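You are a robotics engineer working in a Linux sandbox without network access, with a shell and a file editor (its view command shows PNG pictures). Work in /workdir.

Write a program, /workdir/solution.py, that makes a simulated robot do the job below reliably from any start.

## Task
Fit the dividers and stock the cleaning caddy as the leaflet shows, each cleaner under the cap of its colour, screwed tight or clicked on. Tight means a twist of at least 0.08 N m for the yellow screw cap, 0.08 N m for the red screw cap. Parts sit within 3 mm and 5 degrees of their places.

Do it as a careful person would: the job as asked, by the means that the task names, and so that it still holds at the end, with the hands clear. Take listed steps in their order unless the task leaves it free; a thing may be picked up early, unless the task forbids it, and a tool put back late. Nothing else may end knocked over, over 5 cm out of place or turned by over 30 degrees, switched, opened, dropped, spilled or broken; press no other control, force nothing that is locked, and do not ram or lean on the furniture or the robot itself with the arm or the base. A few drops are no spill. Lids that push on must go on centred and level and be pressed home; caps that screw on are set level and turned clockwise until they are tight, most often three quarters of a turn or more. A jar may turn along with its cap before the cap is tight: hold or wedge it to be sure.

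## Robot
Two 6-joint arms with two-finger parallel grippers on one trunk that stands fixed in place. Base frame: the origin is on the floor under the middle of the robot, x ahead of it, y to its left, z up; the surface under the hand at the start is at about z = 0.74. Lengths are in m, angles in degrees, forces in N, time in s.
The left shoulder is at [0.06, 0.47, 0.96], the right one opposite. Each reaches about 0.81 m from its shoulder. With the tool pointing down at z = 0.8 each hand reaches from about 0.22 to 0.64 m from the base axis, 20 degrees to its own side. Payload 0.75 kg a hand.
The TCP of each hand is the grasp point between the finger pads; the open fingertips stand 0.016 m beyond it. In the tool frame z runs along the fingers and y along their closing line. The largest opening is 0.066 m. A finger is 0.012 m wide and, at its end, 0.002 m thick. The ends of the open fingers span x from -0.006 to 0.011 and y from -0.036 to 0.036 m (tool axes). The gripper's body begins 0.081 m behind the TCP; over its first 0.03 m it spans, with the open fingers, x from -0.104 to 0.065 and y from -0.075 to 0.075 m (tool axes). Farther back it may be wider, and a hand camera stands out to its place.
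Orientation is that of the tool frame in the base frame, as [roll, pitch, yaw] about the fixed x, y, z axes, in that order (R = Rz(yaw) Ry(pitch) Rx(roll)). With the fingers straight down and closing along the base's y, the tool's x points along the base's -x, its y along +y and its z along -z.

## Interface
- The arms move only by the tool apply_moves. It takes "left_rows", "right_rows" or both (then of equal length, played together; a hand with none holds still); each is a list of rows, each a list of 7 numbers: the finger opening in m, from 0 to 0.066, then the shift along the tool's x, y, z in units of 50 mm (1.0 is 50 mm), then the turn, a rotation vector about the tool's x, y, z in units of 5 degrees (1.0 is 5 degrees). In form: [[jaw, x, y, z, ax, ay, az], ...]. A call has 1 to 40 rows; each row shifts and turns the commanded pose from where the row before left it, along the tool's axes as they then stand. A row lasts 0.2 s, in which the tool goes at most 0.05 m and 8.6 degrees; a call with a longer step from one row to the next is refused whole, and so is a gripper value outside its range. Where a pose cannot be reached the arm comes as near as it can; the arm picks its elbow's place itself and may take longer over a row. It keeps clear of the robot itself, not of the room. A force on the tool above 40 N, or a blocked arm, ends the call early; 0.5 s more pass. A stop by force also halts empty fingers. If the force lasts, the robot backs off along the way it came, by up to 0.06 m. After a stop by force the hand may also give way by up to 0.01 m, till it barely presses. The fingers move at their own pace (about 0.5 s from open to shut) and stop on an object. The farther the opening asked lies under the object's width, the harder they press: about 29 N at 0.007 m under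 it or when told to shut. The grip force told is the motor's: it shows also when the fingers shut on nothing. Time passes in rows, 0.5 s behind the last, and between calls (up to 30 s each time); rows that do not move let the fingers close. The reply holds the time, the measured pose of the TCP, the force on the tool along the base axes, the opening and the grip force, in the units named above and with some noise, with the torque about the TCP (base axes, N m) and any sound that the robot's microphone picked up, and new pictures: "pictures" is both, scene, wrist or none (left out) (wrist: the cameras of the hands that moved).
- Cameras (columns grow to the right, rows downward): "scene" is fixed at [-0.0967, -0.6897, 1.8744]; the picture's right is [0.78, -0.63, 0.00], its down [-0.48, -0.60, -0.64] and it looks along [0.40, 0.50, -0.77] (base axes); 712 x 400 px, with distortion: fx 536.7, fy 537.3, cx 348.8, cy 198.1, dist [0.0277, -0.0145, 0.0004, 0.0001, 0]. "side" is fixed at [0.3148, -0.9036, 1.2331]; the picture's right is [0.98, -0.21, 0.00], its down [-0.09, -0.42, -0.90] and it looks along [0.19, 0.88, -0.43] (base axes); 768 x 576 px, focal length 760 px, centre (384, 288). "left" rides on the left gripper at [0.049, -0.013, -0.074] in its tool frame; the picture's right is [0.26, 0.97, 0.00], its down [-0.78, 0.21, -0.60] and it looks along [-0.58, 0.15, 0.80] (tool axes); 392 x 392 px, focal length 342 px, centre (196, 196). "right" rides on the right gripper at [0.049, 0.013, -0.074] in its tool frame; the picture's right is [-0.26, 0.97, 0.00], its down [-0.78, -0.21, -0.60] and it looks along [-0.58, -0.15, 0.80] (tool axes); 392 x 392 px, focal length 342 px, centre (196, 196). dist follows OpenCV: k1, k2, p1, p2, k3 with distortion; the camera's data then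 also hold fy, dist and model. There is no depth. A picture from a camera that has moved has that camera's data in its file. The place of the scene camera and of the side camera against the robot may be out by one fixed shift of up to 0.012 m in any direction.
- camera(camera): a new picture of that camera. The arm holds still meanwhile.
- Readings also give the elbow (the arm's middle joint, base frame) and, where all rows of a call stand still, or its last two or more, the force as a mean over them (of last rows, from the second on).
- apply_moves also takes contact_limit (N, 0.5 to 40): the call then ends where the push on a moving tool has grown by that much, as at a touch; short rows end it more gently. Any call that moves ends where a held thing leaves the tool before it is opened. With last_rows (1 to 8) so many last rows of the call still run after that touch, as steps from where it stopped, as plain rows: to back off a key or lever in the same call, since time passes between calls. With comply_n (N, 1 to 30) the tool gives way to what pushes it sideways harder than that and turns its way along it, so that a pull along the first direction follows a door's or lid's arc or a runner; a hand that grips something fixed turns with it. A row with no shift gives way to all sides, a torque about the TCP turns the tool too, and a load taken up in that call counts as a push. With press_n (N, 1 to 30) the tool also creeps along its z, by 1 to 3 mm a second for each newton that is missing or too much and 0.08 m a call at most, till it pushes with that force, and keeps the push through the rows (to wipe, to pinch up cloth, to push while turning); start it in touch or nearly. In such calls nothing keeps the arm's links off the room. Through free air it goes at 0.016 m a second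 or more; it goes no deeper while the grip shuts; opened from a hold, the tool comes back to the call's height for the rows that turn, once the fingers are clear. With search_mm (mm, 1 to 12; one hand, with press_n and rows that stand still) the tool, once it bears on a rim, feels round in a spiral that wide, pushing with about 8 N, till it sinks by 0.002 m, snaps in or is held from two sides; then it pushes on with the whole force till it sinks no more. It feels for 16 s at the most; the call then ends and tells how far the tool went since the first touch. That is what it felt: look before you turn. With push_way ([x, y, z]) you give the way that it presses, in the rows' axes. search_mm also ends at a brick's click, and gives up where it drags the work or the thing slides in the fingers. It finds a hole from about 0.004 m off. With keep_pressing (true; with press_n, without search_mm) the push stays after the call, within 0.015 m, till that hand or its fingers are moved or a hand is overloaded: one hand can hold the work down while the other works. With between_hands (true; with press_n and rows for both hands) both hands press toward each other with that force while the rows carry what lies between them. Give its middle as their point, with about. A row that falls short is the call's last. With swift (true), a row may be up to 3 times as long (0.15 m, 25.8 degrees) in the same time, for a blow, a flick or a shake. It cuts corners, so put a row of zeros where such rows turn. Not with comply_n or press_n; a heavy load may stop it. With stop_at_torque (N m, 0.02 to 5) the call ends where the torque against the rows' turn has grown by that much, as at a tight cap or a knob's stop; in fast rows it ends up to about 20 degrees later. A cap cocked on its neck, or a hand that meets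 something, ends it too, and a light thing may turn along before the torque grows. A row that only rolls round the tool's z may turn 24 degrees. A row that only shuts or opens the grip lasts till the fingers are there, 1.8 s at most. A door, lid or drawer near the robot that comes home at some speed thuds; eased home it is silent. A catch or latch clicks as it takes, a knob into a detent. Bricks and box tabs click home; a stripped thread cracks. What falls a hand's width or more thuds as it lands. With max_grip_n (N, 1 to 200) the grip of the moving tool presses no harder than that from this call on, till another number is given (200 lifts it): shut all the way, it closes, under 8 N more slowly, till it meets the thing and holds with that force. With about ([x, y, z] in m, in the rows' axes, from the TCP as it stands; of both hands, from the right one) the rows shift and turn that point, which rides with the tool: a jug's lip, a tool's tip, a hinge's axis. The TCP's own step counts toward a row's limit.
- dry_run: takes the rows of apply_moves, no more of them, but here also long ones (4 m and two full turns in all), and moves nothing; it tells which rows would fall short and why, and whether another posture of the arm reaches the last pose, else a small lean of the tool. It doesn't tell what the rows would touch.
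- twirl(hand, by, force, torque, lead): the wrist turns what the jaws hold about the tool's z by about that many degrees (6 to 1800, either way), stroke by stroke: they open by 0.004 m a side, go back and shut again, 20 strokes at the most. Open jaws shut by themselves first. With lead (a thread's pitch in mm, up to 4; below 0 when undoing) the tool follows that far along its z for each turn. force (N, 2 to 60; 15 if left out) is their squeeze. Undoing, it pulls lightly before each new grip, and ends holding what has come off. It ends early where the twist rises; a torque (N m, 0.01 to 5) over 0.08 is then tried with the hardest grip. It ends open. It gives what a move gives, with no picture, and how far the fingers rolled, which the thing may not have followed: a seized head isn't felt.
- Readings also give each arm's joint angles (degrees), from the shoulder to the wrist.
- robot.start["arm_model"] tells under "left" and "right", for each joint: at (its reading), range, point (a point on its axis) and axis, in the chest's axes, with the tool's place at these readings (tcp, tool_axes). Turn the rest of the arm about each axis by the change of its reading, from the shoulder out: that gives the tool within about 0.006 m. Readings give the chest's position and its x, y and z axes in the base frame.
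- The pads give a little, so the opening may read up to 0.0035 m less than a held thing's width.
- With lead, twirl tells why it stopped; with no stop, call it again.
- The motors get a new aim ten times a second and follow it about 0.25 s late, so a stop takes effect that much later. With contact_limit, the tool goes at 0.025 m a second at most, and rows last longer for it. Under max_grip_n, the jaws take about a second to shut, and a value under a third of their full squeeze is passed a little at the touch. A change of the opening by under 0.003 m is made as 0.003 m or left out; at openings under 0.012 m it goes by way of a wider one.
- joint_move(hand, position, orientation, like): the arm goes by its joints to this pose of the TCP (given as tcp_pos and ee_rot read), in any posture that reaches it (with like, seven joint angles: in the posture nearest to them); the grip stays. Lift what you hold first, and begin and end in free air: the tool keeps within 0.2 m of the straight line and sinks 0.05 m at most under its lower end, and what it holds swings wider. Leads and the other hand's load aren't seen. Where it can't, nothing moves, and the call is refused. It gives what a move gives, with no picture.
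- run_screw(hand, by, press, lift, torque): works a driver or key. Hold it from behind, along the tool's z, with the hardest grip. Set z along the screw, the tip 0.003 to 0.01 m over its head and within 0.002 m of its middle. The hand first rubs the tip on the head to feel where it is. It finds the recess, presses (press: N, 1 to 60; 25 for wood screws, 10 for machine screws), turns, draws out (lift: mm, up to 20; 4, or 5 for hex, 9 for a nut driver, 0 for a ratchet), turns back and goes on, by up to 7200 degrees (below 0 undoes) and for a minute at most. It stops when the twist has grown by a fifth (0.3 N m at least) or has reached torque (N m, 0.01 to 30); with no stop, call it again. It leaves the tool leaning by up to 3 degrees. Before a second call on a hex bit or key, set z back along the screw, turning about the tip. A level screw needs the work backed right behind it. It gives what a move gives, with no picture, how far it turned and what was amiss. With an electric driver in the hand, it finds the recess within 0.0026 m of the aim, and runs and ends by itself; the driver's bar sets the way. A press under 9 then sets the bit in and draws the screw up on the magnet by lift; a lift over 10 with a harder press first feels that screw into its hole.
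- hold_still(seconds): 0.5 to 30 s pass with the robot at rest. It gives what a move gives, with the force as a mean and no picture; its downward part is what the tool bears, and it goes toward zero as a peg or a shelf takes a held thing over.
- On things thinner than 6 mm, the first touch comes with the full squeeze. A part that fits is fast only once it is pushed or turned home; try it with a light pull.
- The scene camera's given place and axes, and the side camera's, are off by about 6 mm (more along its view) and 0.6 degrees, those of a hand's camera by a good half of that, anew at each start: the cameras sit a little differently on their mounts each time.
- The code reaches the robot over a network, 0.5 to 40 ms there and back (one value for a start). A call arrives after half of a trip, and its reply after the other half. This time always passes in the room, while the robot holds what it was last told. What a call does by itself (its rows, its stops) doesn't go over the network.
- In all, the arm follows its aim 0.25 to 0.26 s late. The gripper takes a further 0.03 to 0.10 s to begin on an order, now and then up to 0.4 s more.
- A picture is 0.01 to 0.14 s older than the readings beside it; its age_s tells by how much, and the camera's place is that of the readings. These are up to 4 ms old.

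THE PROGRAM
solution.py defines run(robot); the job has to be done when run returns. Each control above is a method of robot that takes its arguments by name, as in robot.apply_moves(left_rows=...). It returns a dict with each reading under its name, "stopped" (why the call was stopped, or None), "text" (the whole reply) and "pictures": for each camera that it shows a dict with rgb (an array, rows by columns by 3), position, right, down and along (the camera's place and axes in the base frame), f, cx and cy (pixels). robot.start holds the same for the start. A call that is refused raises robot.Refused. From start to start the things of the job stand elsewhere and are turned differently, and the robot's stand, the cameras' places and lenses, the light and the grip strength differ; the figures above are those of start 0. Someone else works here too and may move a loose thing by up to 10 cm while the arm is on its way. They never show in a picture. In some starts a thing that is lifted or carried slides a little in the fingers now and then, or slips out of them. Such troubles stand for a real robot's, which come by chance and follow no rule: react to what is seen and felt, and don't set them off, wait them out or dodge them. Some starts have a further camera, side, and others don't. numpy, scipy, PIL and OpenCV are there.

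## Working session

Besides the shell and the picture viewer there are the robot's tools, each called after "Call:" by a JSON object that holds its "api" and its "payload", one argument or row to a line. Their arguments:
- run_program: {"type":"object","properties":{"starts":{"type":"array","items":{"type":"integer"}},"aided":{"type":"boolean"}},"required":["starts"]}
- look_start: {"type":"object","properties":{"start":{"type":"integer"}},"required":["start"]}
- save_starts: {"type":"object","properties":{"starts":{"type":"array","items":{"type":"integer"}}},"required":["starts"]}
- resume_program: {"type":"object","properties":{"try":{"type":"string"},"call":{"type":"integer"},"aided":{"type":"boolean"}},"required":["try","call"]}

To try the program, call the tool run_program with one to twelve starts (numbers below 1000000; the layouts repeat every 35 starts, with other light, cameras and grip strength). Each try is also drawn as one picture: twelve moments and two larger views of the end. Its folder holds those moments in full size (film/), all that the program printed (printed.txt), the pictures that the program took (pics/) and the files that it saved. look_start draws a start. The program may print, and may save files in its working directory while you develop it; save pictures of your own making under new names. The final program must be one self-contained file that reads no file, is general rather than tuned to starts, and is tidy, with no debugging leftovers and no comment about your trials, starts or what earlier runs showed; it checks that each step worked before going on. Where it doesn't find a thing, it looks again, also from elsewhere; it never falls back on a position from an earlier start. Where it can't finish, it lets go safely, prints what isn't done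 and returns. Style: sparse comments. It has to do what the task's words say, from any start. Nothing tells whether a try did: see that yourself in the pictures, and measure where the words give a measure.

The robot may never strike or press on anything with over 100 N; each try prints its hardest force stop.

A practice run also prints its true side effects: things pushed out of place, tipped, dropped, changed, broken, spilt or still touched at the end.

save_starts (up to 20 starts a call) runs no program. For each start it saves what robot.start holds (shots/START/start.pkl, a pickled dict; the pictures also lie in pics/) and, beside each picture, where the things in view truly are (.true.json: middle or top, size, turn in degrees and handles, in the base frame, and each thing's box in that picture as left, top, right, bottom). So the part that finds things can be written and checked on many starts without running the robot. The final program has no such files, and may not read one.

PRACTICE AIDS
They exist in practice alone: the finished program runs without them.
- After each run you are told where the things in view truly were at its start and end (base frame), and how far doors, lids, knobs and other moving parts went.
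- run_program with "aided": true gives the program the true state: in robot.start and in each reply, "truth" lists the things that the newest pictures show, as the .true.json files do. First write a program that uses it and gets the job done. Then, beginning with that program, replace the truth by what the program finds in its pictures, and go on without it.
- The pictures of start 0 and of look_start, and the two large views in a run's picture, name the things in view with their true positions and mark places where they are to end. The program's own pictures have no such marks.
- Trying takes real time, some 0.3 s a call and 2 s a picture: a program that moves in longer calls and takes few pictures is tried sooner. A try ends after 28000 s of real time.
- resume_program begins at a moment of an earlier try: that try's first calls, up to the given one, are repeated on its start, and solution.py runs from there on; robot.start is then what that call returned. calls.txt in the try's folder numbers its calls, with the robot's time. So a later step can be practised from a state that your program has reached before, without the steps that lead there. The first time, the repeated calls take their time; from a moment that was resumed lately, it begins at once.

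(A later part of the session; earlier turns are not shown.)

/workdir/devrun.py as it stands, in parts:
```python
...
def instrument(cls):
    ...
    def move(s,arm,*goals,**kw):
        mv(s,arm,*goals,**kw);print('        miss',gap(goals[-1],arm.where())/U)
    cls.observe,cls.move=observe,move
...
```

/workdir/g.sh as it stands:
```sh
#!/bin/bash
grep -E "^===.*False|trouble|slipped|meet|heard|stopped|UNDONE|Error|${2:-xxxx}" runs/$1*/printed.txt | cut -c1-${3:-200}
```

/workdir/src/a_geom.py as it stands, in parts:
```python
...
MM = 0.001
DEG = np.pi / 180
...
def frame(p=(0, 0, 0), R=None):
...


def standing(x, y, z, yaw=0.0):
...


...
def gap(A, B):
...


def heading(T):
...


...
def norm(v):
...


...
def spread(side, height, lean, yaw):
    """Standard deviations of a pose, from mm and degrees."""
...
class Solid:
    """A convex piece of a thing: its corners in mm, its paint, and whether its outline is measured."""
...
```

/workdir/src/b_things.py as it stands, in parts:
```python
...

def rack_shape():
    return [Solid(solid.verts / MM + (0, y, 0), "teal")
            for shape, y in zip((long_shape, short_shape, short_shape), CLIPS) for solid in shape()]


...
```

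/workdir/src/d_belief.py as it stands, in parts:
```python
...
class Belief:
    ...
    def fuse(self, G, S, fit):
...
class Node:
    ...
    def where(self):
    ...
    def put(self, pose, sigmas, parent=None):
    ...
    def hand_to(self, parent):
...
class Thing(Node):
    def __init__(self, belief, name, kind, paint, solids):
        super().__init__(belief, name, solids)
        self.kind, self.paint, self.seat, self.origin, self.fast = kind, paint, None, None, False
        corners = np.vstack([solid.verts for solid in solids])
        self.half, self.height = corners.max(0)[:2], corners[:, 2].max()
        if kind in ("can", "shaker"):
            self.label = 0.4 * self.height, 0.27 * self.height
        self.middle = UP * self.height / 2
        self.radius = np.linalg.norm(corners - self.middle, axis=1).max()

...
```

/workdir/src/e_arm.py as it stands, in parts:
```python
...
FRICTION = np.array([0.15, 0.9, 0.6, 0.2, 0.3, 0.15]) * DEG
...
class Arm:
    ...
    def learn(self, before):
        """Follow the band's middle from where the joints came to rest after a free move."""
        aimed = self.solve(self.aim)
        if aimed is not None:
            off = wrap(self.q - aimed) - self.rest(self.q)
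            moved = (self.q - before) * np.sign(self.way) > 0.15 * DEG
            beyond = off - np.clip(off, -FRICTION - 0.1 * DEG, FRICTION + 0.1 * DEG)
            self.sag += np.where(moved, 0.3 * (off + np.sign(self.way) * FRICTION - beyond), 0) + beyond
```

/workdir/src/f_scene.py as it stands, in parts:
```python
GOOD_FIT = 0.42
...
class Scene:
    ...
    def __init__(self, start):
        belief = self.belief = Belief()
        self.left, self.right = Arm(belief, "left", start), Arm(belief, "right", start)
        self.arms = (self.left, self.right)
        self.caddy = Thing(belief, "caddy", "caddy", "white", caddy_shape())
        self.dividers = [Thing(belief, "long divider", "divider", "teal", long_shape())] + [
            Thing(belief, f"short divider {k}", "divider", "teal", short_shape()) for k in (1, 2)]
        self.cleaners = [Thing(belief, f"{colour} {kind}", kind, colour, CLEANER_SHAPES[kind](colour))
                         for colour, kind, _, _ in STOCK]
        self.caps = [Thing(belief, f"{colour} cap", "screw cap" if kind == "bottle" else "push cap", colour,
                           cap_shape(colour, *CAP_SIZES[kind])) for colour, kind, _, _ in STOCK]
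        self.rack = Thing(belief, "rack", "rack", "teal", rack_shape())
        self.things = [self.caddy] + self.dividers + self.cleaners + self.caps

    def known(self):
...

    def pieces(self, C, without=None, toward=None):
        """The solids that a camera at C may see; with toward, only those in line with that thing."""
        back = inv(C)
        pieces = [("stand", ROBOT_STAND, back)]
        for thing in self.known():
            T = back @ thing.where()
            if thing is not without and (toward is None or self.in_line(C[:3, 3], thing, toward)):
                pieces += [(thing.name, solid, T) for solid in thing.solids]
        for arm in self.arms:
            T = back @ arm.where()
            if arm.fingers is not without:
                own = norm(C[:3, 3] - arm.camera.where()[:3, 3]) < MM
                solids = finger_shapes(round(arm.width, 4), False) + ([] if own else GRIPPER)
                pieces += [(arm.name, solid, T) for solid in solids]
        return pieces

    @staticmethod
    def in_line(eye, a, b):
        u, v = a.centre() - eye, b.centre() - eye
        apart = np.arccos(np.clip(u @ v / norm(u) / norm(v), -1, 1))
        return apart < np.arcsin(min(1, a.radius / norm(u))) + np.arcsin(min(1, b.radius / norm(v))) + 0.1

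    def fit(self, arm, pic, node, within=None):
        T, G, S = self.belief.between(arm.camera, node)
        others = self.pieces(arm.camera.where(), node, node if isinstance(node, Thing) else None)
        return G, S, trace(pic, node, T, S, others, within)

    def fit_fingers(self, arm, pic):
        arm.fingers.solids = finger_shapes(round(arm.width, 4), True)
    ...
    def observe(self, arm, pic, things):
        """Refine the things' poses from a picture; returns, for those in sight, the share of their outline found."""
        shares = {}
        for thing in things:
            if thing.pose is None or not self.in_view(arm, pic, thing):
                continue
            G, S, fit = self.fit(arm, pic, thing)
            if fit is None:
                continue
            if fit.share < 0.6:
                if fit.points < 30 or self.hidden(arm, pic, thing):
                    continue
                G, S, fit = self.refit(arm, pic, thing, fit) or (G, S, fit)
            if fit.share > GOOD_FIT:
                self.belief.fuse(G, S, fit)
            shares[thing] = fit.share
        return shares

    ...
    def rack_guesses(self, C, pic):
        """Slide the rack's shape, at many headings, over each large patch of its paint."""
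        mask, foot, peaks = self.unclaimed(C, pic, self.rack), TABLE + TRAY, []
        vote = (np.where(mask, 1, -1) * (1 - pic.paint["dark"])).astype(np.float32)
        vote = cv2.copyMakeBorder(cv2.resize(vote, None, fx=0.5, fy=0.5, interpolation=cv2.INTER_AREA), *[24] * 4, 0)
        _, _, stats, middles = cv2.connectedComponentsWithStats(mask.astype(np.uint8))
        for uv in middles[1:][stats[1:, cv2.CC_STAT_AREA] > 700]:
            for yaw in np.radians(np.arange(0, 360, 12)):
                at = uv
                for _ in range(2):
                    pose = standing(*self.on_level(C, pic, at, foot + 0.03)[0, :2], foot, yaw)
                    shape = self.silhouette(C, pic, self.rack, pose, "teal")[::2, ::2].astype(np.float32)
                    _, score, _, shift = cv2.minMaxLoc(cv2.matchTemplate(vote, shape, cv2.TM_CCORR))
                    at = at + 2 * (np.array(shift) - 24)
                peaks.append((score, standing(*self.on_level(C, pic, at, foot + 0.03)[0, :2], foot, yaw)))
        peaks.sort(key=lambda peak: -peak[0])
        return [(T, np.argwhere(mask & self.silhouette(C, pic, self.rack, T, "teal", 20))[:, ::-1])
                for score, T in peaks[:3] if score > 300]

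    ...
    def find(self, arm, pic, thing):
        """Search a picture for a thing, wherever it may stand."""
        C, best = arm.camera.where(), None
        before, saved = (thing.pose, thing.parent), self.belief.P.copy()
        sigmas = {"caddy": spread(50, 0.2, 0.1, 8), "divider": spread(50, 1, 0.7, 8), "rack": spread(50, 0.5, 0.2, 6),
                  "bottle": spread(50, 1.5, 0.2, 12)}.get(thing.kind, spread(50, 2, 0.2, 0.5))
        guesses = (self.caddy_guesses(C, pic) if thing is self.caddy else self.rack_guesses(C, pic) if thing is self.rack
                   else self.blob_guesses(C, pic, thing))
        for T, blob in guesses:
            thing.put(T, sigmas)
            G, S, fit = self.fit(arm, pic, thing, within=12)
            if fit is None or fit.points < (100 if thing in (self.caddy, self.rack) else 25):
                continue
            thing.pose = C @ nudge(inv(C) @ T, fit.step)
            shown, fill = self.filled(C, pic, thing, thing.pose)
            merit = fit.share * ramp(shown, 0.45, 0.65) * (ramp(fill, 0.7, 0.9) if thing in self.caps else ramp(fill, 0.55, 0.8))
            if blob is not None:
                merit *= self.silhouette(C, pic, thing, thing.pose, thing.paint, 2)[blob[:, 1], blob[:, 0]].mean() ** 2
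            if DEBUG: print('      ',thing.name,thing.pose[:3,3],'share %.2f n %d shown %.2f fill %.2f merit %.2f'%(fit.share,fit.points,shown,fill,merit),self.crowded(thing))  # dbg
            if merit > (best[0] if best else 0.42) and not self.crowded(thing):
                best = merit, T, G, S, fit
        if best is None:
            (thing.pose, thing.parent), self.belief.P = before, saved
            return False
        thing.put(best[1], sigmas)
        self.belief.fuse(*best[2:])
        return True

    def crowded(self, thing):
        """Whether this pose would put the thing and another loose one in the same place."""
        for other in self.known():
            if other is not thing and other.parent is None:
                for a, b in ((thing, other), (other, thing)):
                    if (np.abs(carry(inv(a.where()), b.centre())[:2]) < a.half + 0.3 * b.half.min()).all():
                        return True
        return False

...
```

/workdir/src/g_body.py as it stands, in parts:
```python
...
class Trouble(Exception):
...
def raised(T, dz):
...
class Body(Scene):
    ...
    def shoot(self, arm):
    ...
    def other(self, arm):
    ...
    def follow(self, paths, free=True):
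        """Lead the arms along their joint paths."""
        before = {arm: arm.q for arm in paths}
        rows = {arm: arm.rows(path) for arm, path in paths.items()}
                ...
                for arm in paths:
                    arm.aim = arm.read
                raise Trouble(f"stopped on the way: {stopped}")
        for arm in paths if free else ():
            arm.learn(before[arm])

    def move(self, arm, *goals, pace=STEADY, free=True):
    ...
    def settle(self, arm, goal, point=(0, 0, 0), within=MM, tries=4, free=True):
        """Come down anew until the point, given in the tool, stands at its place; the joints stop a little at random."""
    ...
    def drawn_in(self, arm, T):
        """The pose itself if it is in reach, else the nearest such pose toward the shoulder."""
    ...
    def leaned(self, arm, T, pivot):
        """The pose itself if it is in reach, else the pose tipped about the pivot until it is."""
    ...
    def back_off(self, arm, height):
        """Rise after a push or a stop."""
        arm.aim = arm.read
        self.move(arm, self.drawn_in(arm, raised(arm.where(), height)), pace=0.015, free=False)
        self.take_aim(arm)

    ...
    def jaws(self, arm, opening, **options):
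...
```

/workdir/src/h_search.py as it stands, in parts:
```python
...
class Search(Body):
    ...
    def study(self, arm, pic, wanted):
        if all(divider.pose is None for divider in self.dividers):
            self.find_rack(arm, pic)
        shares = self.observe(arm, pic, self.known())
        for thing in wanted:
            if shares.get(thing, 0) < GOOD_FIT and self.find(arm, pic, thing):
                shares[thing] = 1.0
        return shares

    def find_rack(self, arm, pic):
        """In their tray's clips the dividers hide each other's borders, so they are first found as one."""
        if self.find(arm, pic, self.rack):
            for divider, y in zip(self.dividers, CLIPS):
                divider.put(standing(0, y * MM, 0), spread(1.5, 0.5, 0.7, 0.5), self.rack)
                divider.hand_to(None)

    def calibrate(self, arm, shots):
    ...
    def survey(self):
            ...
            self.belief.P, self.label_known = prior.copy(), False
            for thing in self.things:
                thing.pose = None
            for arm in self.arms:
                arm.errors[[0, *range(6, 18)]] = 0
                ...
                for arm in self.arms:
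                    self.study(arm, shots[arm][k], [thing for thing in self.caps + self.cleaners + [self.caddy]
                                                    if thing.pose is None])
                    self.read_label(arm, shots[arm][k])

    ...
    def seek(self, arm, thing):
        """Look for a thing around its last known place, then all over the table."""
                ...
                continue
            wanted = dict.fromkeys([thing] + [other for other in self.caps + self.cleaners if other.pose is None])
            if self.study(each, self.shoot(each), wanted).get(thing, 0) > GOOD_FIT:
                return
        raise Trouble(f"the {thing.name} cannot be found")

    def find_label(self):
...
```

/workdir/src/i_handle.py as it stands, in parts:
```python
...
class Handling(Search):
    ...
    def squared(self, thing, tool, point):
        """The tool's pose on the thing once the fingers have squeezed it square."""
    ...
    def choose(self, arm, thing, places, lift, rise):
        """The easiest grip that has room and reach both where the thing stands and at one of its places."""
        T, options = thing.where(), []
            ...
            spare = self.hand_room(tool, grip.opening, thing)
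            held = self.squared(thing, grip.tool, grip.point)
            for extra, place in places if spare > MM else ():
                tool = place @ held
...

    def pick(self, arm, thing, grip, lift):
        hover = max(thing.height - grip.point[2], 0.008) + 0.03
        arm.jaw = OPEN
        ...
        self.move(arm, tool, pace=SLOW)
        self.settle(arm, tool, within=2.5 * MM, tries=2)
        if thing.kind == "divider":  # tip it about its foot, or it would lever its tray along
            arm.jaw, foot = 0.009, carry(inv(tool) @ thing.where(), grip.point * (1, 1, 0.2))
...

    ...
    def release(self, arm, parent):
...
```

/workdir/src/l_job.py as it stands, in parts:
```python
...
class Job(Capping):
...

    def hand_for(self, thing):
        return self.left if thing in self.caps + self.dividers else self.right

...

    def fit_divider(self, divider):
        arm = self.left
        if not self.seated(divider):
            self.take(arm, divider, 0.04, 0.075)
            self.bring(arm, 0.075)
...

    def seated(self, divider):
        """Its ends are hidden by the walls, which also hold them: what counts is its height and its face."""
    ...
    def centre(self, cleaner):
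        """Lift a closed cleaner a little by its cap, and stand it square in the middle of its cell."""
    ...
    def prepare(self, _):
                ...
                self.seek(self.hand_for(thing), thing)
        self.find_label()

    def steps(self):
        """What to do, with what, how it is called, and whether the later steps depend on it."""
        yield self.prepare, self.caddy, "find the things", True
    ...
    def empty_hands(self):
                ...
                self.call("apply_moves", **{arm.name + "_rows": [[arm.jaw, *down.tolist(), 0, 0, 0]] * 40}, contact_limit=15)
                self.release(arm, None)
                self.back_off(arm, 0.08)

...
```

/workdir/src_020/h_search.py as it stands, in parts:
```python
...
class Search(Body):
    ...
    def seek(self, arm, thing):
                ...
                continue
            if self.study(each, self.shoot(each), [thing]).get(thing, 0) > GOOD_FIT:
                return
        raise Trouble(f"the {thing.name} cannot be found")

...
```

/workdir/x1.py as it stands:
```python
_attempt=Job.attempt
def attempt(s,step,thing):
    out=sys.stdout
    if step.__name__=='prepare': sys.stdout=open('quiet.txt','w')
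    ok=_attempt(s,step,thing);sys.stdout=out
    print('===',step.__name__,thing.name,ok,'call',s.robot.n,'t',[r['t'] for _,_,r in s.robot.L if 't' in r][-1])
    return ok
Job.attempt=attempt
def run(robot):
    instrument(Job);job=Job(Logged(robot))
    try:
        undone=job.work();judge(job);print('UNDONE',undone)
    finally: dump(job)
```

```bash
cd /workdir && python3 - <<'E'
import re
def sub(f,a,b,n=1):
    s=open('src/'+f).read(); assert s.count(a)==n,(f,a,s.count(a)); open('src/'+f,'w').write(s.replace(a,b))
# sag guard
sub('e_arm.py','''            self.sag += np.where(moved, 0.3 * (off + np.sign(self.way) * FRICTION - beyond), 0) + beyond
''','''            change = np.where(moved, 0.3 * (off + np.sign(self.way) * FRICTION - beyond), 0) + beyond
            self.sag = np.clip(self.sag + change, -0.7 * DEG, 0.7 * DEG)
''')
# rack subset
sub('b_things.py','''def rack_shape():
    return [Solid(solid.verts / MM + (0, y, 0), "teal")
            for shape, y in zip((long_shape, short_shape, short_shape), CLIPS) for solid in shape()]
''','''def rack_shape(clips):
    return [Solid(solid.verts / MM + (0, y, 0), "teal") for divider, y in clips.items() for solid in divider.solids]
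''')
sub('f_scene.py','''        self.rack = Thing(belief, "rack", "rack", "teal", rack_shape())''','''        self.rack = Thing(belief, "rack", "rack", "teal", rack_shape(dict(zip(self.dividers, CLIPS))))''')
sub('d_belief.py','''        self.kind, self.paint, self.seat, self.origin, self.fast = kind, paint, None, None, False
''','''        self.kind, self.paint, self.seat, self.origin = kind, paint, None, None
        self.fast = self.doubted = False
''')
sub('f_scene.py','''            if fit.share > GOOD_FIT:
                self.belief.fuse(G, S, fit)
            shares[thing] = fit.share
''','''            if fit.share > GOOD_FIT:
                self.belief.fuse(G, S, fit)
            shares[thing], thing.doubted = fit.share, fit.share < (GOOD_FIT if thing.doubted else 0.15)
''')
sub('f_scene.py','''            for yaw in np.radians(np.arange(0, 360, 12)):
''','''            for yaw in yaws:
''')
sub('f_scene.py','''        _, _, stats, middles = cv2.connectedComponentsWithStats(mask.astype(np.uint8))
''','''        _, _, stats, middles = cv2.connectedComponentsWithStats(mask.astype(np.uint8))
        yaws = np.arange(0, 360, 12) * DEG if self.rack.pose is None else heading(self.rack.pose) + np.arange(-36, 37, 12) * DEG
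''')
sub('f_scene.py','''        thing.put(best[1], sigmas)
        self.belief.fuse(*best[2:])
''','''        thing.put(best[1], sigmas)
        self.belief.fuse(*best[2:])
        thing.doubted = False
''')
sub('f_scene.py','''            if other is not thing and other.parent is None:
''','''            if other is not thing and other.parent is None and not other.doubted:
''')
sub('f_scene.py','''    def pieces(self, C, without=None, toward=None):''','''    @staticmethod
    def loose(things):
        return [thing for thing in things if thing.parent is None]

    def pieces(self, C, without=None, toward=None):''')
sub('h_search.py','''        if all(divider.pose is None for divider in self.dividers):
            self.find_rack(arm, pic)
        shares = self.observe(arm, pic, self.known())
        for thing in wanted:
            if shares.get(thing, 0) < GOOD_FIT and self.find(arm, pic, thing):
''','''        if any(divider.pose is None or divider in wanted for divider in self.loose(self.dividers)):
            self.find_rack(arm, pic)
        shares = self.observe(arm, pic, self.known())
        missing = [thing for thing in self.loose(self.caps + self.cleaners) if thing.pose is None or thing.doubted]
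        for thing in dict.fromkeys(missing + wanted):
            if shares.get(thing, 0) < GOOD_FIT and self.find(arm, pic, thing):
''')
sub('h_search.py','''        if self.find(arm, pic, self.rack):
            for divider, y in zip(self.dividers, CLIPS):
                divider.put(standing(0, y * MM, 0), spread(1.5, 0.5, 0.7, 0.5), self.rack)
                divider.hand_to(None)
''','''        clips = {divider: y for divider, y in zip(self.dividers, CLIPS) if divider.parent is None}
        before, self.rack.solids = {divider: divider.pose for divider in clips}, rack_shape(clips)
        for divider in clips:
            divider.pose = None
        found = self.find(arm, pic, self.rack)
        for divider, y in clips.items():
            divider.pose = before[divider]
            if found:
                divider.put(standing(0, y * MM, 0), spread(1.5, 0.5, 0.7, 0.5), self.rack)
                divider.hand_to(None)
''')
sub('h_search.py','''            for thing in self.things:
                thing.pose = None
''','''            for thing in [*self.things, self.rack]:
                thing.pose = None
''')
sub('h_search.py','''                    self.study(arm, shots[arm][k], [thing for thing in self.caps + self.cleaners + [self.caddy]
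                                                    if thing.pose is None])
''','''                    self.study(arm, shots[arm][k], [self.caddy] if self.caddy.pose is None else [])
''')
sub('h_search.py','''            wanted = dict.fromkeys([thing] + [other for other in self.caps + self.cleaners if other.pose is None])
            if self.study(each, self.shoot(each), wanted).get(thing, 0) > GOOD_FIT:
''','''            if self.study(each, self.shoot(each), [thing]).get(thing, 0) > GOOD_FIT:
''')
# aim bookkeeping
sub('g_body.py','''        arm.aim = arm.read
        self.move(arm, self.drawn_in(arm, raised(arm.where(), height)), pace=0.015, free=False)
''','''        self.move(arm, self.drawn_in(arm, raised(arm.where(), height)), pace=0.015, free=False)
''')
sub('l_job.py','''                self.release(arm, None)
                self.back_off(arm, 0.08)''','''                arm.aim = arm.read
                self.release(arm, None)
                self.back_off(arm, 0.08)''')
# pick split
sub('i_handle.py','''    def pick(self, arm, thing, grip, lift):
        hover''','''    def reach_for(self, arm, thing, grip):
        """Look at a thing from close by and bring the open fingers down around it."""
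        hover''')
sub('i_handle.py','''        self.settle(arm, tool, within=2.5 * MM, tries=2)
        if thing.kind''','''        if arm.where()[2, 3] > tool[2, 3] + 0.009:
            raise Trouble(f"the fingers do not come down around the {thing.name}")
        self.settle(arm, tool, within=2.5 * MM, tries=2)
        return tool

    def pick(self, arm, thing, grip, lift):
        tool = self.reach_for(arm, thing, grip)
        if thing.kind''')
sub('l_job.py','''    def fit_divider(self, divider):
        arm = self.left
        if not self.seated(divider):
''','''    def slide_tray(self, shift):
        """Slide the tray of dividers and caps, with the fingers astride its nearest divider."""
        arm, handle, load = self.left, self.dividers[2], self.loose(self.dividers + self.caps)
        grip, _ = self.choose(arm, handle, [(0, handle.where())], 0.03, 0.03)
        tool = frame(shift + 0.006 * shift / norm(shift)) @ self.reach_for(arm, handle, grip)
        arm.jaw = 0.012
        self.move(arm, self.leaned(arm, tool, tool[:3, 3]), pace=0.005, free=False)
        for thing in load:
            thing.doubted = True
            if thing in self.dividers:
                thing.put(frame(shift) @ thing.pose, spread(6, 1, 2, 4))
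        self.jaws(arm, 0.026)
        self.back_off(arm, 0.05)
        for thing in load:
            if thing.doubted:
                self.seek(arm, thing)

    def bring_in_reach(self, divider):
        """Draw the tray nearer for a divider that stands too far off, and slide it back before the last one."""
        last = self.dividers[2]
        for _ in range(3):
            outward = divider.centre() - self.left.shoulder
            away = divider.where()[:3, 1] * (1, 1, 0) * np.sign(outward @ divider.where()[:3, 1])
            beyond, drawn = outward @ away - 0.6, (self.tray_place - last.centre()) @ away
            if divider is not last and beyond > 0.02:
                self.slide_tray(-beyond * away)
            elif divider is last and drawn > 0.035:
                self.slide_tray((drawn - 0.02) * away)
            else:
                return

    def fit_divider(self, divider):
        arm = self.left
        if divider.origin is None:
            self.bring_in_reach(divider)
        if not self.seated(divider):
''')
sub('l_job.py','''        self.find_label()

''','''        self.find_label()
        self.tray_place = self.dividers[2].centre()

''')
sub('l_job.py','''    def hand_for(self, thing):''','''    tray_place = None

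    def hand_for(self, thing):''')
s=open('devrun.py').read()
s=s.replace("print('        miss',gap(goals[-1],arm.where())/U)","print('        miss',gap(goals[-1],arm.where())/U,'sag',arm.sag/DEG)")
open('devrun.py','w').write(s)
E
cat t16.py; python3 build.py devrun.py x1.py
```

```text
from lib import *
for d in [a for a in sys.argv[1:] if a!='-v']:
    L=pickle.load(open(d+'/log.pkl','rb'));t0=time.time()
    job=Job(Replay(L));DEBUG='-v' in sys.argv
    try: job.survey()
    except AssertionError as e: print(d,'replay',e);continue
    T=truth_of(L[:13]);bad=[]
    E=[]
    for th in job.known():
        t=true_pose(T,th)
        if t: E.append((th.name,(th.centre()-t['centre'])/MM))
    m=np.median([e for _,e in E],0)
    print(d,'missing',[t.name for t in job.things if t.pose is None],'label',job.label_known,'off',[(n,(e-m).round(0).tolist()) for n,e in E if norm((e-m)[:2])>(5 if 'div' in n else 18) or abs(e[2])>5],'%.0fs'%(time.time()-t0))
2005 lines
```

```bash
cd /workdir && python3 t16.py runs/009_start1 runs/009_start5 runs/009_start9 runs/022_start15 runs/022_start25 runs/023_start11 2>&1 | cut -c1-250
```

```text
   refit caddy 0.48 -> 0.66 [ -2.68  -5.13  -3.41   0.36  -0.03   0.23]
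   refit caddy 0.36 -> 0.55 [-10.17  -1.43  -0.46   0.10  -0.16   0.48]
runs/009_start1 missing [] label True off [] 5s
runs/009_start5 missing [] label False off [('long divider', [-1.0, 5.0, -0.0])] 5s
runs/009_start9 missing [] label True off [] 4s
runs/022_start15 missing [] label True off [] 5s
   refit short divider 2 0.59 -> 0.76 [ -1.76  -0.69  -0.19  -2.45   0.22  -0.83]
runs/022_start25 missing [] label False off [] 4s
   refit blue can 0.45 -> 0.76 [ -8.27   5.71   3.07  -0.40   0.01   0.61]
   refit blue can 0.39 -> 0.71 [ -8.76   5.48   3.07  -0.34   0.06   0.37]
runs/023_start11 missing [] label True off [] 4s
```

Call:
{"api": "run_program", "payload": {
  "starts": [25],
  "aided": true
}}

```text
start 25: the program ran to its end; ended at 121 s after 112 calls; force stops 0; side effects: none; picture: runs/024_start25/film.png
truly, at the start (base frame, m): cleaning caddy middle [0.515, -0.082, 0.771], turned -162.0 degrees; long divider middle [0.718, 0.17, 0.772], turned -90.0 degrees; short divider middle [0.678, 0.17, 0.772], turned -90.0 degrees; short divider middle [0.638, 0.17, 0.772], turned -90.0 degrees; yellow bottle middle [0.542, -0.455, 0.8], turned -90.0 degrees; blue can middle [0.542, -0.295, 0.807], turned -90.0 degrees; orange can middle [0.638, -0.375, 0.807], turned -90.0 degrees; green shaker middle [0.638, -0.455, 0.792], turned -90.0 degrees; purple shaker middle [0.638, -0.295, 0.792], turned -90.0 degrees; red bottle middle [0.542, -0.375, 0.8], turned -90.0 degrees; yellow screw cap middle [0.498, 0.17, 0.753], turned -90.0 degrees; blue spray cap middle [0.576, 0.092, 0.76], turned -90.0 degrees; orange spray cap middle [0.498, 0.248, 0.76], turned -90.0 degrees; green shaker lid middle [0.576, 0.17, 0.751], turned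 -90.0 degrees; purple shaker lid middle [0.498, 0.092, 0.751], turned -90.0 degrees; red screw cap middle [0.576, 0.248, 0.753], turned -90.0 degrees
truly, at the end (base frame, m): cleaning caddy middle [0.297, 0.016, 0.771], turned -91.0 degrees; long divider middle [0.718, 0.17, 0.772], turned -90.0 degrees; short divider middle [0.678, 0.17, 0.772], turned -90.0 degrees; short divider middle [0.638, 0.17, 0.772], turned -90.0 degrees; yellow bottle middle [0.542, -0.455, 0.8], turned -90.0 degrees; blue can middle [0.542, -0.295, 0.807], turned -90.0 degrees; orange can middle [0.638, -0.375, 0.807], turned -90.0 degrees; green shaker middle [0.638, -0.455, 0.792], turned -90.0 degrees; purple shaker middle [0.638, -0.295, 0.792], turned -90.0 degrees; red bottle middle [0.542, -0.375, 0.8], turned -90.0 degrees; yellow screw cap middle [0.498, 0.17, 0.753], turned -90.0 degrees; blue spray cap middle [0.576, 0.092, 0.76], turned -90.0 degrees; orange spray cap middle [0.498, 0.248, 0.76], turned -90.0 degrees; green shaker lid middle [0.576, 0.17, 0.751], turned -90.0 degrees; purple shaker lid middle [0.498, 0.092, 0.751], turned -90.0 degrees; red screw cap middle [0.576, 0.248, 0.753], turned -90.0 degrees
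0.0661 g0.0 F[4.3, -2.9, 2.0]  
[91] 105s 1  r [0.2034, -0.0942, 1.0185] w0.0661 g0.0 F[1.5, 5.5, 0.8]  
[92] 106s 3  r [0.2037, -0.0934, 1.046] w0.0661 g0.1 F[-1.3, -4.8, -1.7]  
        miss [  0.28   0.06  -2.47   0.00  -0.01   0.09] sag [  0.01   0.37   0.49   0.09  -0.04   0.13]
[93] 107s joint_move  r [0.2039, -0.0934, 1.0462] w0.0661 g0.1 F[0.6, 0.3, 0.3]  
[94] 108s 1  r [0.2039, -0.0934, 1.0462] w0.0661 g0.0 F[0.2, 0.3, -0.4]  
[95] 109s 1  r [0.2032, -0.0936, 1.0195] w0.0661 g0.0 F[1.1, 2.1, 1.3]  
   [96] right sees caddy:0.67 short_divi:0.80 yellow_cap:0.95 blue_cap:0.97 orange_cap:0.97 green_cap:1.00 purple_cap:0.97
[97] 110s 1  l [0.5369, 0.2029, 0.9938] w0.0661 g0.1 F[0.2, -0.4, 2.5]  
   [98] left sees long_divid:0.96 short_divi:0.80 short_divi:0.92 blue_cap:0.83 green_cap:0.80 purple_cap:0.88 red_cap:0.89
trouble: no grip on the short divider 2 is in reach
      TRUE long divider [0.718, 0.17, 0.772] yaw=-90.0 tilt=0 foot_top_z=[0.744, 0.8]
=== fit_divider long divider False call 99 t 109.5
[100] 111s 1  l [0.5371, 0.2027, 0.9933] w0.0661 g0.0 F[-0.5, 0.1, 1.0]  
[101] 112s 3  l [0.5287, 0.2072, 1.0219] w0.0661 g0.1 F[1.8, 0.0, -1.8]  
        miss [  0.36  -0.40  -1.41  -0.20  -0.11   0.01] sag [  0.07   0.50   0.70  -0.10  -0.07  -0.01]
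[102] 113s joint_move  l [0.5288, 0.2071, 1.0208] w0.0661 g0.0 F[-2.7, 1.9, -1.3]  
[103] 114s 1  l [0.5287, 0.2071, 1.0209] w0.0661 g0.0 F[-3.6, 2.0, -2.2]  
[104] 115s 1  r [0.2031, -0.0935, 1.0184] w0.0661 g0.0 F[0.7, 2.7, 0.8]  
[105] 116s 3  r [0.2032, -0.0921, 1.0467] w0.0661 g0.0 F[-0.8, -3.9, -2.6]  
        miss [  0.06   0.61  -1.68   0.00  -0.02   0.20] sag [  0.01   0.37   0.60   0.09  -0.09   0.18]
[106] 117s joint_move  r [0.2034, -0.0921, 1.0468] w0.0661 g0.1 F[-1.4, -1.6, -0.1]  
[107] 117s 1  r [0.2034, -0.0921, 1.0468] w0.0661 g0.0 F[-1.3, -2.1, -0.7]  
[108] 119s 7  l [0.3003, 0.319, 1.0027] w0.0661 g0.1 F[2.5, -0.9, 1.1]  
[109] 121s 7  r [0.2847, -0.3482, 0.9986] w0.0661 g0.0 F[2.6, 1.7, 1.0]  
JUDGE caddy [0.297, 0.016, 0.771] -91.0 est [  0.30   0.03   0.77] -90.07189239604836
UNDONE ['fit the long divider', 'fit the short divider 1', 'fit the short divider 2', 'stock the yellow bottle', 'stock the blue can', 'stock the orange can', 'stock the green shaker', 'stock the purple shaker', 'stock the red bottle', 'close the yellow bottle', 'close the blue can', 'close the orange can', 'close the green shaker', 'close the purple shaker', 'close the red bottle', 'check the stocked caddy']
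```

```bash
cd /workdir && grep -o "sag .*" runs/024*/printed.txt | tr -d '[]' | awk '{for(i=2;i<=7;i++){if($i>mx[i])mx[i]=$i; if($i<mn[i])mn[i]=$i}} END{for(i=2;i<=7;i++)print mn[i],mx[i]}'
cat > ed.py <<'E'
def sub(f,a,b,n=1):
    s=open('/workdir/src/'+f).read(); assert s.count(a)==n,(f,a,s.count(a)); open('/workdir/src/'+f,'w').write(s.replace(a,b))
E
python3 - <<'E'
from ed import sub
sub('e_arm.py','np.clip(self.sag + change, -0.7 * DEG, 0.7 * DEG)','np.clip(self.sag + change, -FRICTION - 0.4 * DEG, FRICTION + 0.4 * DEG)')
sub('i_handle.py','''        """The easiest grip that has room and reach both where the thing stands and at one of its places."""''','''        """The easiest grip that has room and reach where the thing stands, and at one of its places if it has any."""''')
sub('i_handle.py','''            held = self.squared(thing, grip.tool, grip.point)
''','''            if spare > MM and not places:
                options.append((grip.cost, grip, None))
            held = self.squared(thing, grip.tool, grip.point)
''')
sub('l_job.py','''self.choose(arm, handle, [(0, handle.where())], 0.03, 0.03)''','''self.choose(arm, handle, [], 0.03, 0.03)''')
E
python3 build.py devrun.py x1.py
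```

```text
-0.05 0.23
 0.70
-0.70 0.70
-0.70 0.23
-0.34 0.69
-0.27 0.70
2007 lines
```

Call:
{"api": "run_program", "payload": {
  "starts": [25],
  "aided": true
}}

```text
start 25: the program ran to its end; ended at 687 s after 485 calls; force stops 0; side effects: cleaner orange cap is still touched; picture: runs/025_start25/film.png
truly, at the start (base frame, m): cleaning caddy middle [0.515, -0.082, 0.771], turned -162.0 degrees; long divider middle [0.718, 0.17, 0.772], turned -90.0 degrees; short divider middle [0.678, 0.17, 0.772], turned -90.0 degrees; short divider middle [0.638, 0.17, 0.772], turned -90.0 degrees; yellow bottle middle [0.542, -0.455, 0.8], turned -90.0 degrees; blue can middle [0.542, -0.295, 0.807], turned -90.0 degrees; orange can middle [0.638, -0.375, 0.807], turned -90.0 degrees; green shaker middle [0.638, -0.455, 0.792], turned -90.0 degrees; purple shaker middle [0.638, -0.295, 0.792], turned -90.0 degrees; red bottle middle [0.542, -0.375, 0.8], turned -90.0 degrees; yellow screw cap middle [0.498, 0.17, 0.753], turned -90.0 degrees; blue spray cap middle [0.576, 0.092, 0.76], turned -90.0 degrees; orange spray cap middle [0.498, 0.248, 0.76], turned -90.0 degrees; green shaker lid middle [0.576, 0.17, 0.751], turned -90.0 degrees; purple shaker lid middle [0.498, 0.092, 0.751], turned -90.0 degrees; red screw cap middle [0.576, 0.248, 0.753], turned -90.0 degrees
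truly, at the end (base frame, m): cleaning caddy middle [0.295, 0.022, 0.771], turned -90.0 degrees; long divider middle [0.294, 0.022, 0.772], turned -90.0 degrees; short divider middle [0.294, -0.013, 0.772], turned 180.0 degrees; short divider middle [0.295, 0.056, 0.772], turned 180.0 degrees; yellow bottle middle [0.329, 0.091, 0.8], turned -90.0 degrees; blue can middle [0.328, 0.022, 0.807], turned -91.0 degrees; orange can middle [0.328, -0.047, 0.807], turned -90.0 degrees; green shaker middle [0.261, 0.09, 0.792], turned -91.0 degrees; purple shaker middle [0.26, 0.022, 0.792], turned -90.0 degrees; red bottle middle [0.257, -0.047, 0.8], turned -90.0 degrees; yellow screw cap middle [0.329, 0.091, 0.852], turned -50.0 degrees; blue spray cap middle [0.328, 0.022, 0.86], turned -86.0 degrees; orange spray cap middle [0.293, 0.325, 0.991], turned -79.0 degrees; green shaker lid middle [0.553, 0.163, 0.751], turned -84.0 degrees; purple shaker lid middle [0.484, 0.077, 0.751], turned -84.0 degrees; red screw cap middle [0.545, 0.241, 0.753], turned -84.0 degrees
0.04  -0.09   0.06] sag [ -0.08   0.59   0.80  -0.04  -0.22  -0.08]
[472] 679s joint_move  l [0.4686, 0.2313, 1.0025] w0.0486 g13.7 F[1.7, -0.7, -0.8]  
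[473] 680s 1  r [0.2487, -0.122, 0.8785] w0.0661 g0.0 F[0.5, 2.3, -2.9]  
trouble: the right hand does not reach that far
      TRUE orange can [0.328, -0.047, 0.807] yaw=-90.0 tilt=0 foot_top_z=[0.744, 0.87]
      TRUE orange spray cap [0.47, 0.23, 0.99] yaw=-84.0 tilt=1 foot_top_z=[0.974, 1.007]
[475] 681s 3  l [0.4685, 0.2312, 1.0364] w0.0486 g13.9 F[-0.1, -0.3, -2.8]  
        miss [ -0.02  -0.23   3.92  -0.09  -0.30  -0.02] sag [ -0.08   0.59   0.80  -0.04  -0.22  -0.08]
[476] 681s joint_move  l [0.4686, 0.2311, 1.0369] w0.0486 g13.3 F[0.5, -0.5, -1.5]  
[477] 682s 1  r [0.2487, -0.122, 0.8785] w0.0661 g0.1 F[0.8, 3.1, -2.0]  
trouble: the right hand does not reach that far
      TRUE orange can [0.328, -0.047, 0.807] yaw=-90.0 tilt=0 foot_top_z=[0.744, 0.87]
      TRUE orange spray cap [0.47, 0.23, 1.025] yaw=-84.0 tilt=2 foot_top_z=[1.008, 1.042]
=== click_on orange cap False call 478 t 682.2
[479] 683s 3  l [0.4682, 0.2311, 1.0664] w0.0486 g13.4 F[-4.6, 2.9, -2.0]  
        miss [ -0.37  -0.15  -0.51  -0.07  -0.07   0.07] sag [ -0.08   0.59   0.80  -0.04  -0.22  -0.08]
[480] 684s joint_move  l [0.4683, 0.2314, 1.068] w0.0486 g13.7 F[2.2, -1.4, 0.4]  
[481] 685s 1  r [0.2487, -0.122, 0.8785] w0.0661 g0.1 F[0.5, 2.9, -2.7]  
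[482] 687s 9  l [0.2923, 0.3238, 1.0029] w0.0486 g13.1 F[2.0, -1.5, -0.1]  
JUDGE caddy [0.295, 0.022, 0.771] -90.0 est [  0.30   0.03   0.77] -89.66400659124103
JUDGE  long divider       [  0.00  -1.00  32.00] yaw 0 tilt 0 foot 4
JUDGE  short divider      [ 35.00  -1.00  32.00] yaw -90 tilt 0 foot 4
JUDGE  short divider      [-34.00   0.00  32.00] yaw -90 tilt 0 foot 4
JUDGE  yellow bottle      [-69.00  34.00  60.00] yaw 0 tilt 0 foot 4
JUDGE  blue can           [  0.00  33.00  67.00] yaw -1 tilt 0 foot 4
JUDGE  orange can         [ 69.00  33.00  67.00] yaw 0 tilt 0 foot 4
JUDGE  green shaker       [-68.00 -34.00  52.00] yaw -1 tilt 0 foot 4
JUDGE  purple shaker      [  0.00 -35.00  52.00] yaw 0 tilt 0 foot 4
JUDGE  red bottle         [ 69.00 -38.00  60.00] yaw 0 tilt 0 foot 4
JUDGE  yellow screw cap   [-69.00  34.00 112.00] yaw 40 tilt 0 foot 102
JUDGE  blue spray cap     [  0.00  33.00 120.00] yaw 4 tilt 0 foot 104
UNDONE ['close the orange can', 'close the green shaker', 'close the purple shaker', 'close the red bottle', 'check the stocked caddy', 'take the right hand away']
```

```bash
cd /workdir && ./g.sh 025 "^===|^grip|pressed|set on|sits|END off|refit" 170 | cut -c1-170 | head -120
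```

```text
=== prepare caddy True call 14 t 18.0
=== fetch_caddy caddy True call 33 t 56.0
grip long divider [ 55.00   0.00  45.00] cost 22 [174.99  29.96  95.31]
   refit long divider 0.48 -> 0.91 [ 12.44   5.72   6.56  -6.75   6.09   9.77]
   refit long divider 0.11 -> 0.64 [  3.49   5.51  -3.55   4.61  -4.60  13.06]
trouble: the long divider does not go down
   refit long divider 0.46 -> 0.94 [  8.63  -3.70  -0.81   7.23   2.13  -4.35]
   refit long divider 0.59 -> 0.98 [  4.18   0.46   0.60  -1.61   3.35   3.50]
   refit long divider 0.56 -> 0.97 [  3.92   0.25   3.12  -2.04   2.16   4.01]
   END off [ -0.67   1.66  -0.61  -0.02  -0.09   0.27]
=== fit_divider long divider True call 104 t 129.6
grip short divider 1 [ 32.00   0.00  45.00] cost 10 [-179.93  19.78  98.15]
   refit long divider 0.53 -> 0.98 [-13.09   3.16   2.34  -3.02  -4.79 -12.77]
   refit long divider 0.03 -> 0.74 [ -5.73   6.15   8.01  -2.08   2.04   0.40]
   refit long divider 0.41 -> 0.83 [-11.44   2.98   1.14  -1.28  -2.36  -2.16]
   refit long divider 0.38 -> 0.89 [ -0.74   4.91  14.64 -13.04  -3.74  -3.46]
   END off [  3.12  -0.28   0.50   0.36   0.09   0.12]
=== fit_divider short divider 1 True call 134 t 159.3
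   refit yellow cap 0.00 -> 0.77 [  9.02  21.28  12.22  -0.34   0.27  -0.74]
   refit green cap 0.03 -> 0.81 [  6.99  20.56  11.01  -0.05   0.93  -1.78]
   refit purple cap 0.02 -> 0.63 [  7.57  16.85   9.49  -0.12  -0.24   0.38]
   refit red cap 0.03 -> 0.89 [  6.73  20.16  10.86  -0.21   0.22  -0.24]
   refit blue cap 0.08 -> 0.95 [  8.63  16.26   8.58   0.08   0.75  -0.85]
grip short divider 2 [ 18.00   0.00  45.00] cost 11 [-174.84  29.61  99.31]
   refit long divider 0.30 -> 0.79 [ -2.59   1.48   1.69   1.09   1.05  -0.10]
trouble: the short divider 2 is not seen where it should be
   refit long divider 0.51 -> 0.93 [ -5.84   1.05   0.45  -0.72  -3.33  -5.50]
   refit long divider 0.52 -> 0.68 [ -1.73   0.88   1.52  -2.94   3.14   0.03]
   END off [  3.10   0.49  -0.37  -0.11  -0.16   0.17]
=== fit_divider short divider 2 True call 204 t 232.6
grip yellow bottle [  0.00   0.00  75.00] cost 32 [179.84  14.09 -91.79]
   END off yellow bottle [  0.36   0.85   0.37  -0.08  -0.09  -0.01]
=== stock yellow bottle True call 226 t 260.0
grip blue can [  0.00   0.00  88.00] cost 2 [-179.76   0.22 -150.00]
   refit long divider 0.37 -> 0.61 [  3.53  -3.27  -5.67   5.63  -0.21   1.05]
   refit yellow bottle 0.19 -> 0.71 [ 11.13   8.30   6.00   0.06   0.04  -0.08]
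   refit yellow bottle 0.15 -> 0.93 [-10.42  -6.80  -7.70   0.20  -0.65   1.24]
   refit long divider 0.57 -> 0.84 [  0.68  -1.53  -2.64   4.10  -0.19   0.74]
   END off blue can [  0.13  -0.79   0.28  -0.01   0.09  -0.00]
=== stock blue can True call 250 t 288.9
grip orange can [  0.00   0.00  88.00] cost 12 [-179.83   5.13 -134.99]
   END off orange can [ -0.02   0.10   0.07  -0.06   0.06  -0.00]
=== stock orange can True call 270 t 322.4
grip green shaker [  0.00   0.00  76.00] cost 16 [-179.89  10.38 -149.98]
   refit short divider 2 0.50 -> 0.72 [ -5.04  -0.66  -1.16   1.20  -3.15  -2.95]
   refit caddy 0.46 -> 0.67 [ -1.39  -1.30  -1.17  -0.42  -0.83   0.76]
   refit yellow bottle 0.52 -> 0.75 [  3.05  -3.43  -6.91   0.45   2.56  -1.46]
   refit short divider 2 0.35 -> 0.96 [  0.02   0.04   0.04  -0.74  -0.03  -1.86]
   refit yellow bottle 0.35 -> 0.76 [ -0.08   3.27   5.71  -0.40  -0.49   0.70]
   END off green shaker [  0.08  -2.09   0.51  -0.11   0.02  -0.00]
=== stock green shaker True call 296 t 355.2
grip purple shaker [  0.00   0.00  76.00] cost 16 [179.93  10.11 -135.01]
   refit long divider 0.45 -> 0.67 [  7.54   3.36   4.01  -0.21   0.99   0.12]
   refit green shaker 0.51 -> 0.71 [  2.60   1.69   1.59   0.36   0.21  -0.05]
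   refit blue can 0.41 -> 0.61 [  0.25   2.55   1.88   0.08   0.56  -0.23]
   refit blue can 0.54 -> 0.70 [ -0.44  -1.71   0.88   0.18  -0.61   0.63]
   END off purple shaker [  0.08  -0.39   0.59   0.05  -0.11   0.00]
=== stock purple shaker True call 320 t 389.6
grip red bottle [  0.00   0.00  80.00] cost 7 [-179.94   0.13 179.79]
   END off red bottle [ -2.43   0.08   0.38   0.22   0.01   0.54]
=== stock red bottle True call 343 t 420.4
grip yellow cap [  0.00   0.00  13.30] cost 1 [179.71  -0.03 150.00]
   refit short divider 2 0.37 -> 0.64 [ -0.22  -0.12  -0.26  -0.30  -1.25   2.56]
   set on [ -0.24  -0.25  -0.39  -0.70  -0.22   0.60]
   sits [  0.23  -0.03  -0.95   0.14  -0.96  -0.00]
=== screw_on yellow cap True call 396 t 588.9
   END off yellow bottle [ -0.20   0.33   0.56   0.18   0.02 -12.86]
grip yellow bottle [  0.00   0.00 111.60] cost 1 [179.88   0.02 120.00]
   END off yellow bottle [  0.31   0.01   0.05   0.03  -0.08  -0.12]
=== centre yellow bottle True call 416 t 619.5
grip blue cap [  0.00   0.00  22.26] cost 16 [179.63  14.93 149.90]
   refit red bottle 0.53 -> 0.76 [ -0.14   0.08   0.16   0.10  -0.19   0.14]
   set on [  0.55   0.39  -0.97   0.64  -0.30  -0.32]
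   refit orange can 0.49 -> 0.79 [ -3.33  -0.40  -0.24  -0.05   0.10   0.26]
   sits [  0.03  -0.08   0.04   0.08  -0.68  -0.00]
[445] 653s 8  l [0.329, 0.0216, 0.8928] w0.0118 g0.0 F[-2.6, 1.1, 18.7]  ['heard: snap']
     pressed 14 [  0.19   0.73  -1.59   0.21  -0.29  -0.27]
   sits [  0.01  -0.33   0.42   0.57   0.39   0.00]
=== click_on blue cap True call 450 t 656.4
   END off blue can [ -1.13  -0.76   0.01   0.04   0.01   0.00]
=== centre blue can True call 450 t 656.4
grip orange cap [  0.00   0.00  22.26] cost 5 [179.71   4.87 149.98]
trouble: stopped on the way: out of reach
trouble: the right hand does not reach that far
trouble: the right hand does not reach that far
trouble: the right hand does not reach that far
trouble: the right hand does not reach that far
trouble: the right hand does not reach that far
=== click_on orange cap False call 478 t 682.2
UNDONE ['close the orange can', 'close the green shaker', 'close the purple shaker', 'close the red bottle', 'check the stocked caddy', 'take the right hand away']
```

```bash
cd /workdir && f=runs/025_start25/printed.txt; awk '/^grip orange cap/{p=1} p' $f | head -24 | cut -c1-260; cat t17.py; python3 - <<'E'
import pickle
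L=pickle.load(open('runs/025_start25/log.pkl','rb'))
for k in range(450,466):
    n,kw,r=L[k]
    if n!='camera' and ('right_rows' in kw or kw.get('hand')=='right'): print(k,n,r['right_joint angles'],r['right_ee_rot'],[l for l in r['text'].split('\n') if 'reach' in l])
E
```

```text
grip orange cap [  0.00   0.00  22.26] cost 5 [179.71   4.87 149.98]
[451] 660s 11  l [0.4673, 0.236, 0.812] w0.0657 g0.1 F[1.0, -0.8, 1.4]  
   [452] left sees orange_cap:0.83 green_cap:0.96 red_cap:0.97
[453] 661s 2  l [0.4669, 0.2343, 0.7981] w0.0657 g0.0 F[0.4, -1.2, 2.3]  
        miss [ -0.58   0.46  -1.31   0.16   0.18  -0.04] sag [ -0.08   0.61   0.93  -0.04  -0.30  -0.08]
[454] 662s 4  l [0.4666, 0.2344, 0.7729] w0.0657 g0.0 F[0.3, 0.0, 1.1]  
        miss [ -1.02   0.49  -1.02   0.11   0.20   0.09] sag [ -0.08   0.64   0.96  -0.04  -0.28  -0.08]
[455] 664s 1  l [0.4662, 0.2344, 0.7723] w0.0486 g13.4 F[-1.4, 1.8, 2.7]  
[456] 665s 3  l [0.4687, 0.2329, 0.8128] w0.0486 g13.4 F[1.8, -0.4, -3.4]  
        miss [  2.80  -1.51   3.58  -0.21  -0.45   0.02] sag [ -0.08   0.59   0.80  -0.04  -0.22  -0.08]
[457] 668s 12  r [0.249, -0.1219, 0.8786] w0.0661 g0.1 F[0.2, 3.2, -2.4]  ['right hand out of reach, approached as far as the arm can: row 8 (row 8: joint 4 at its end (1 is at the shoulder); short by 0.004 m and 2.0 degrees)']
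trouble: stopped on the way: out of reach
      TRUE orange can [0.328, -0.047, 0.807] yaw=-90.0 tilt=0 foot_top_z=[0.744, 0.87]
      TRUE orange spray cap [0.469, 0.231, 0.801] yaw=-84.0 tilt=1 foot_top_z=[0.784, 0.817]
[459] 670s 5  l [0.4687, 0.2323, 0.874] w0.0486 g13.5 F[0.3, 0.2, -3.3]  
        miss [  0.43  -0.56   1.32  -0.02  -0.09   0.22] sag [ -0.08   0.59   0.80  -0.04  -0.22  -0.08]
[460] 670s joint_move  l [0.4687, 0.2322, 0.8741] w0.0486 g13.6 F[-0.7, 0.1, -2.0]  
[461] 671s 1  r [0.2487, -0.122, 0.8785] w0.0661 g0.1 F[1.5, 2.3, -2.6]  
trouble: the right hand does not reach that far
      TRUE orange can [0.328, -0.047, 0.807] yaw=-90.0 tilt=0 foot_top_z=[0.744, 0.87]
      TRUE orange spray cap [0.47, 0.23, 0.862] yaw=-84.0 tilt=1 foot_top_z=[0.846, 0.878]
[463] 672s 4  l [0.4687, 0.2318, 0.9362] w0.0486 g13.0 F[0.4, -1.2, -2.7]  
        miss [  0.35  -0.43   2.20  -0.03  -0.21   0.07] sag [ -0.08   0.59   0.80  -0.04  -0.22  -0.08]
[464] 673s joint_move  l [0.4686, 0.2314, 0.9368] w0.0486 g13.7 F[-0.5, 0.4, -0.6]  
from lib import *
L=pickle.load(open(glob.glob('runs/'+sys.argv[1]+'*')[0]+'/log.pkl','rb'))
for n in map(int,sys.argv[2:]):
    name,kw,r=L[n]
    print(n,name,r.get('t'))
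    for h in('left','right'):
        if h+'_rows' in kw:
            rows=np.array(kw[h+'_rows'])
            print('  rows',len(rows),'sum mm',rows[:,1:4].sum(0)*50,'deg',rows[:,4:].sum(0)*5)
            if len(rows)<12: print(np.c_[rows[:,1:4]*50,rows[:,4:]*5])
            print('  ',r[h+'_joint angles'],r[h+'_tcp_pos'],r[h+'_ee_rot'])
    print('  ',[l for l in r['text'].split('\n') if not l.startswith(('left_','right_','chest','t:'))])
457 apply_moves [62.1, 2.5, 0.0, 141.1, -173.7, 10.4, 170.4] [-175.3, 46.6, -113.0] ['right hand out of reach, approached as far as the arm can: row 8 (row 8: joint 4 at its end (1 is at the shoulder); short by 0.004 m and 2.0 degrees)']
461 apply_moves [62.1, 2.5, 0.0, 141.1, -174.0, 10.4, 170.4] [-175.1, 46.5, -112.7] []
465 apply_moves [62.1, 2.5, 0.0, 141.1, -174.0, 10.4, 170.4] [-175.1, 46.5, -112.7] []
```

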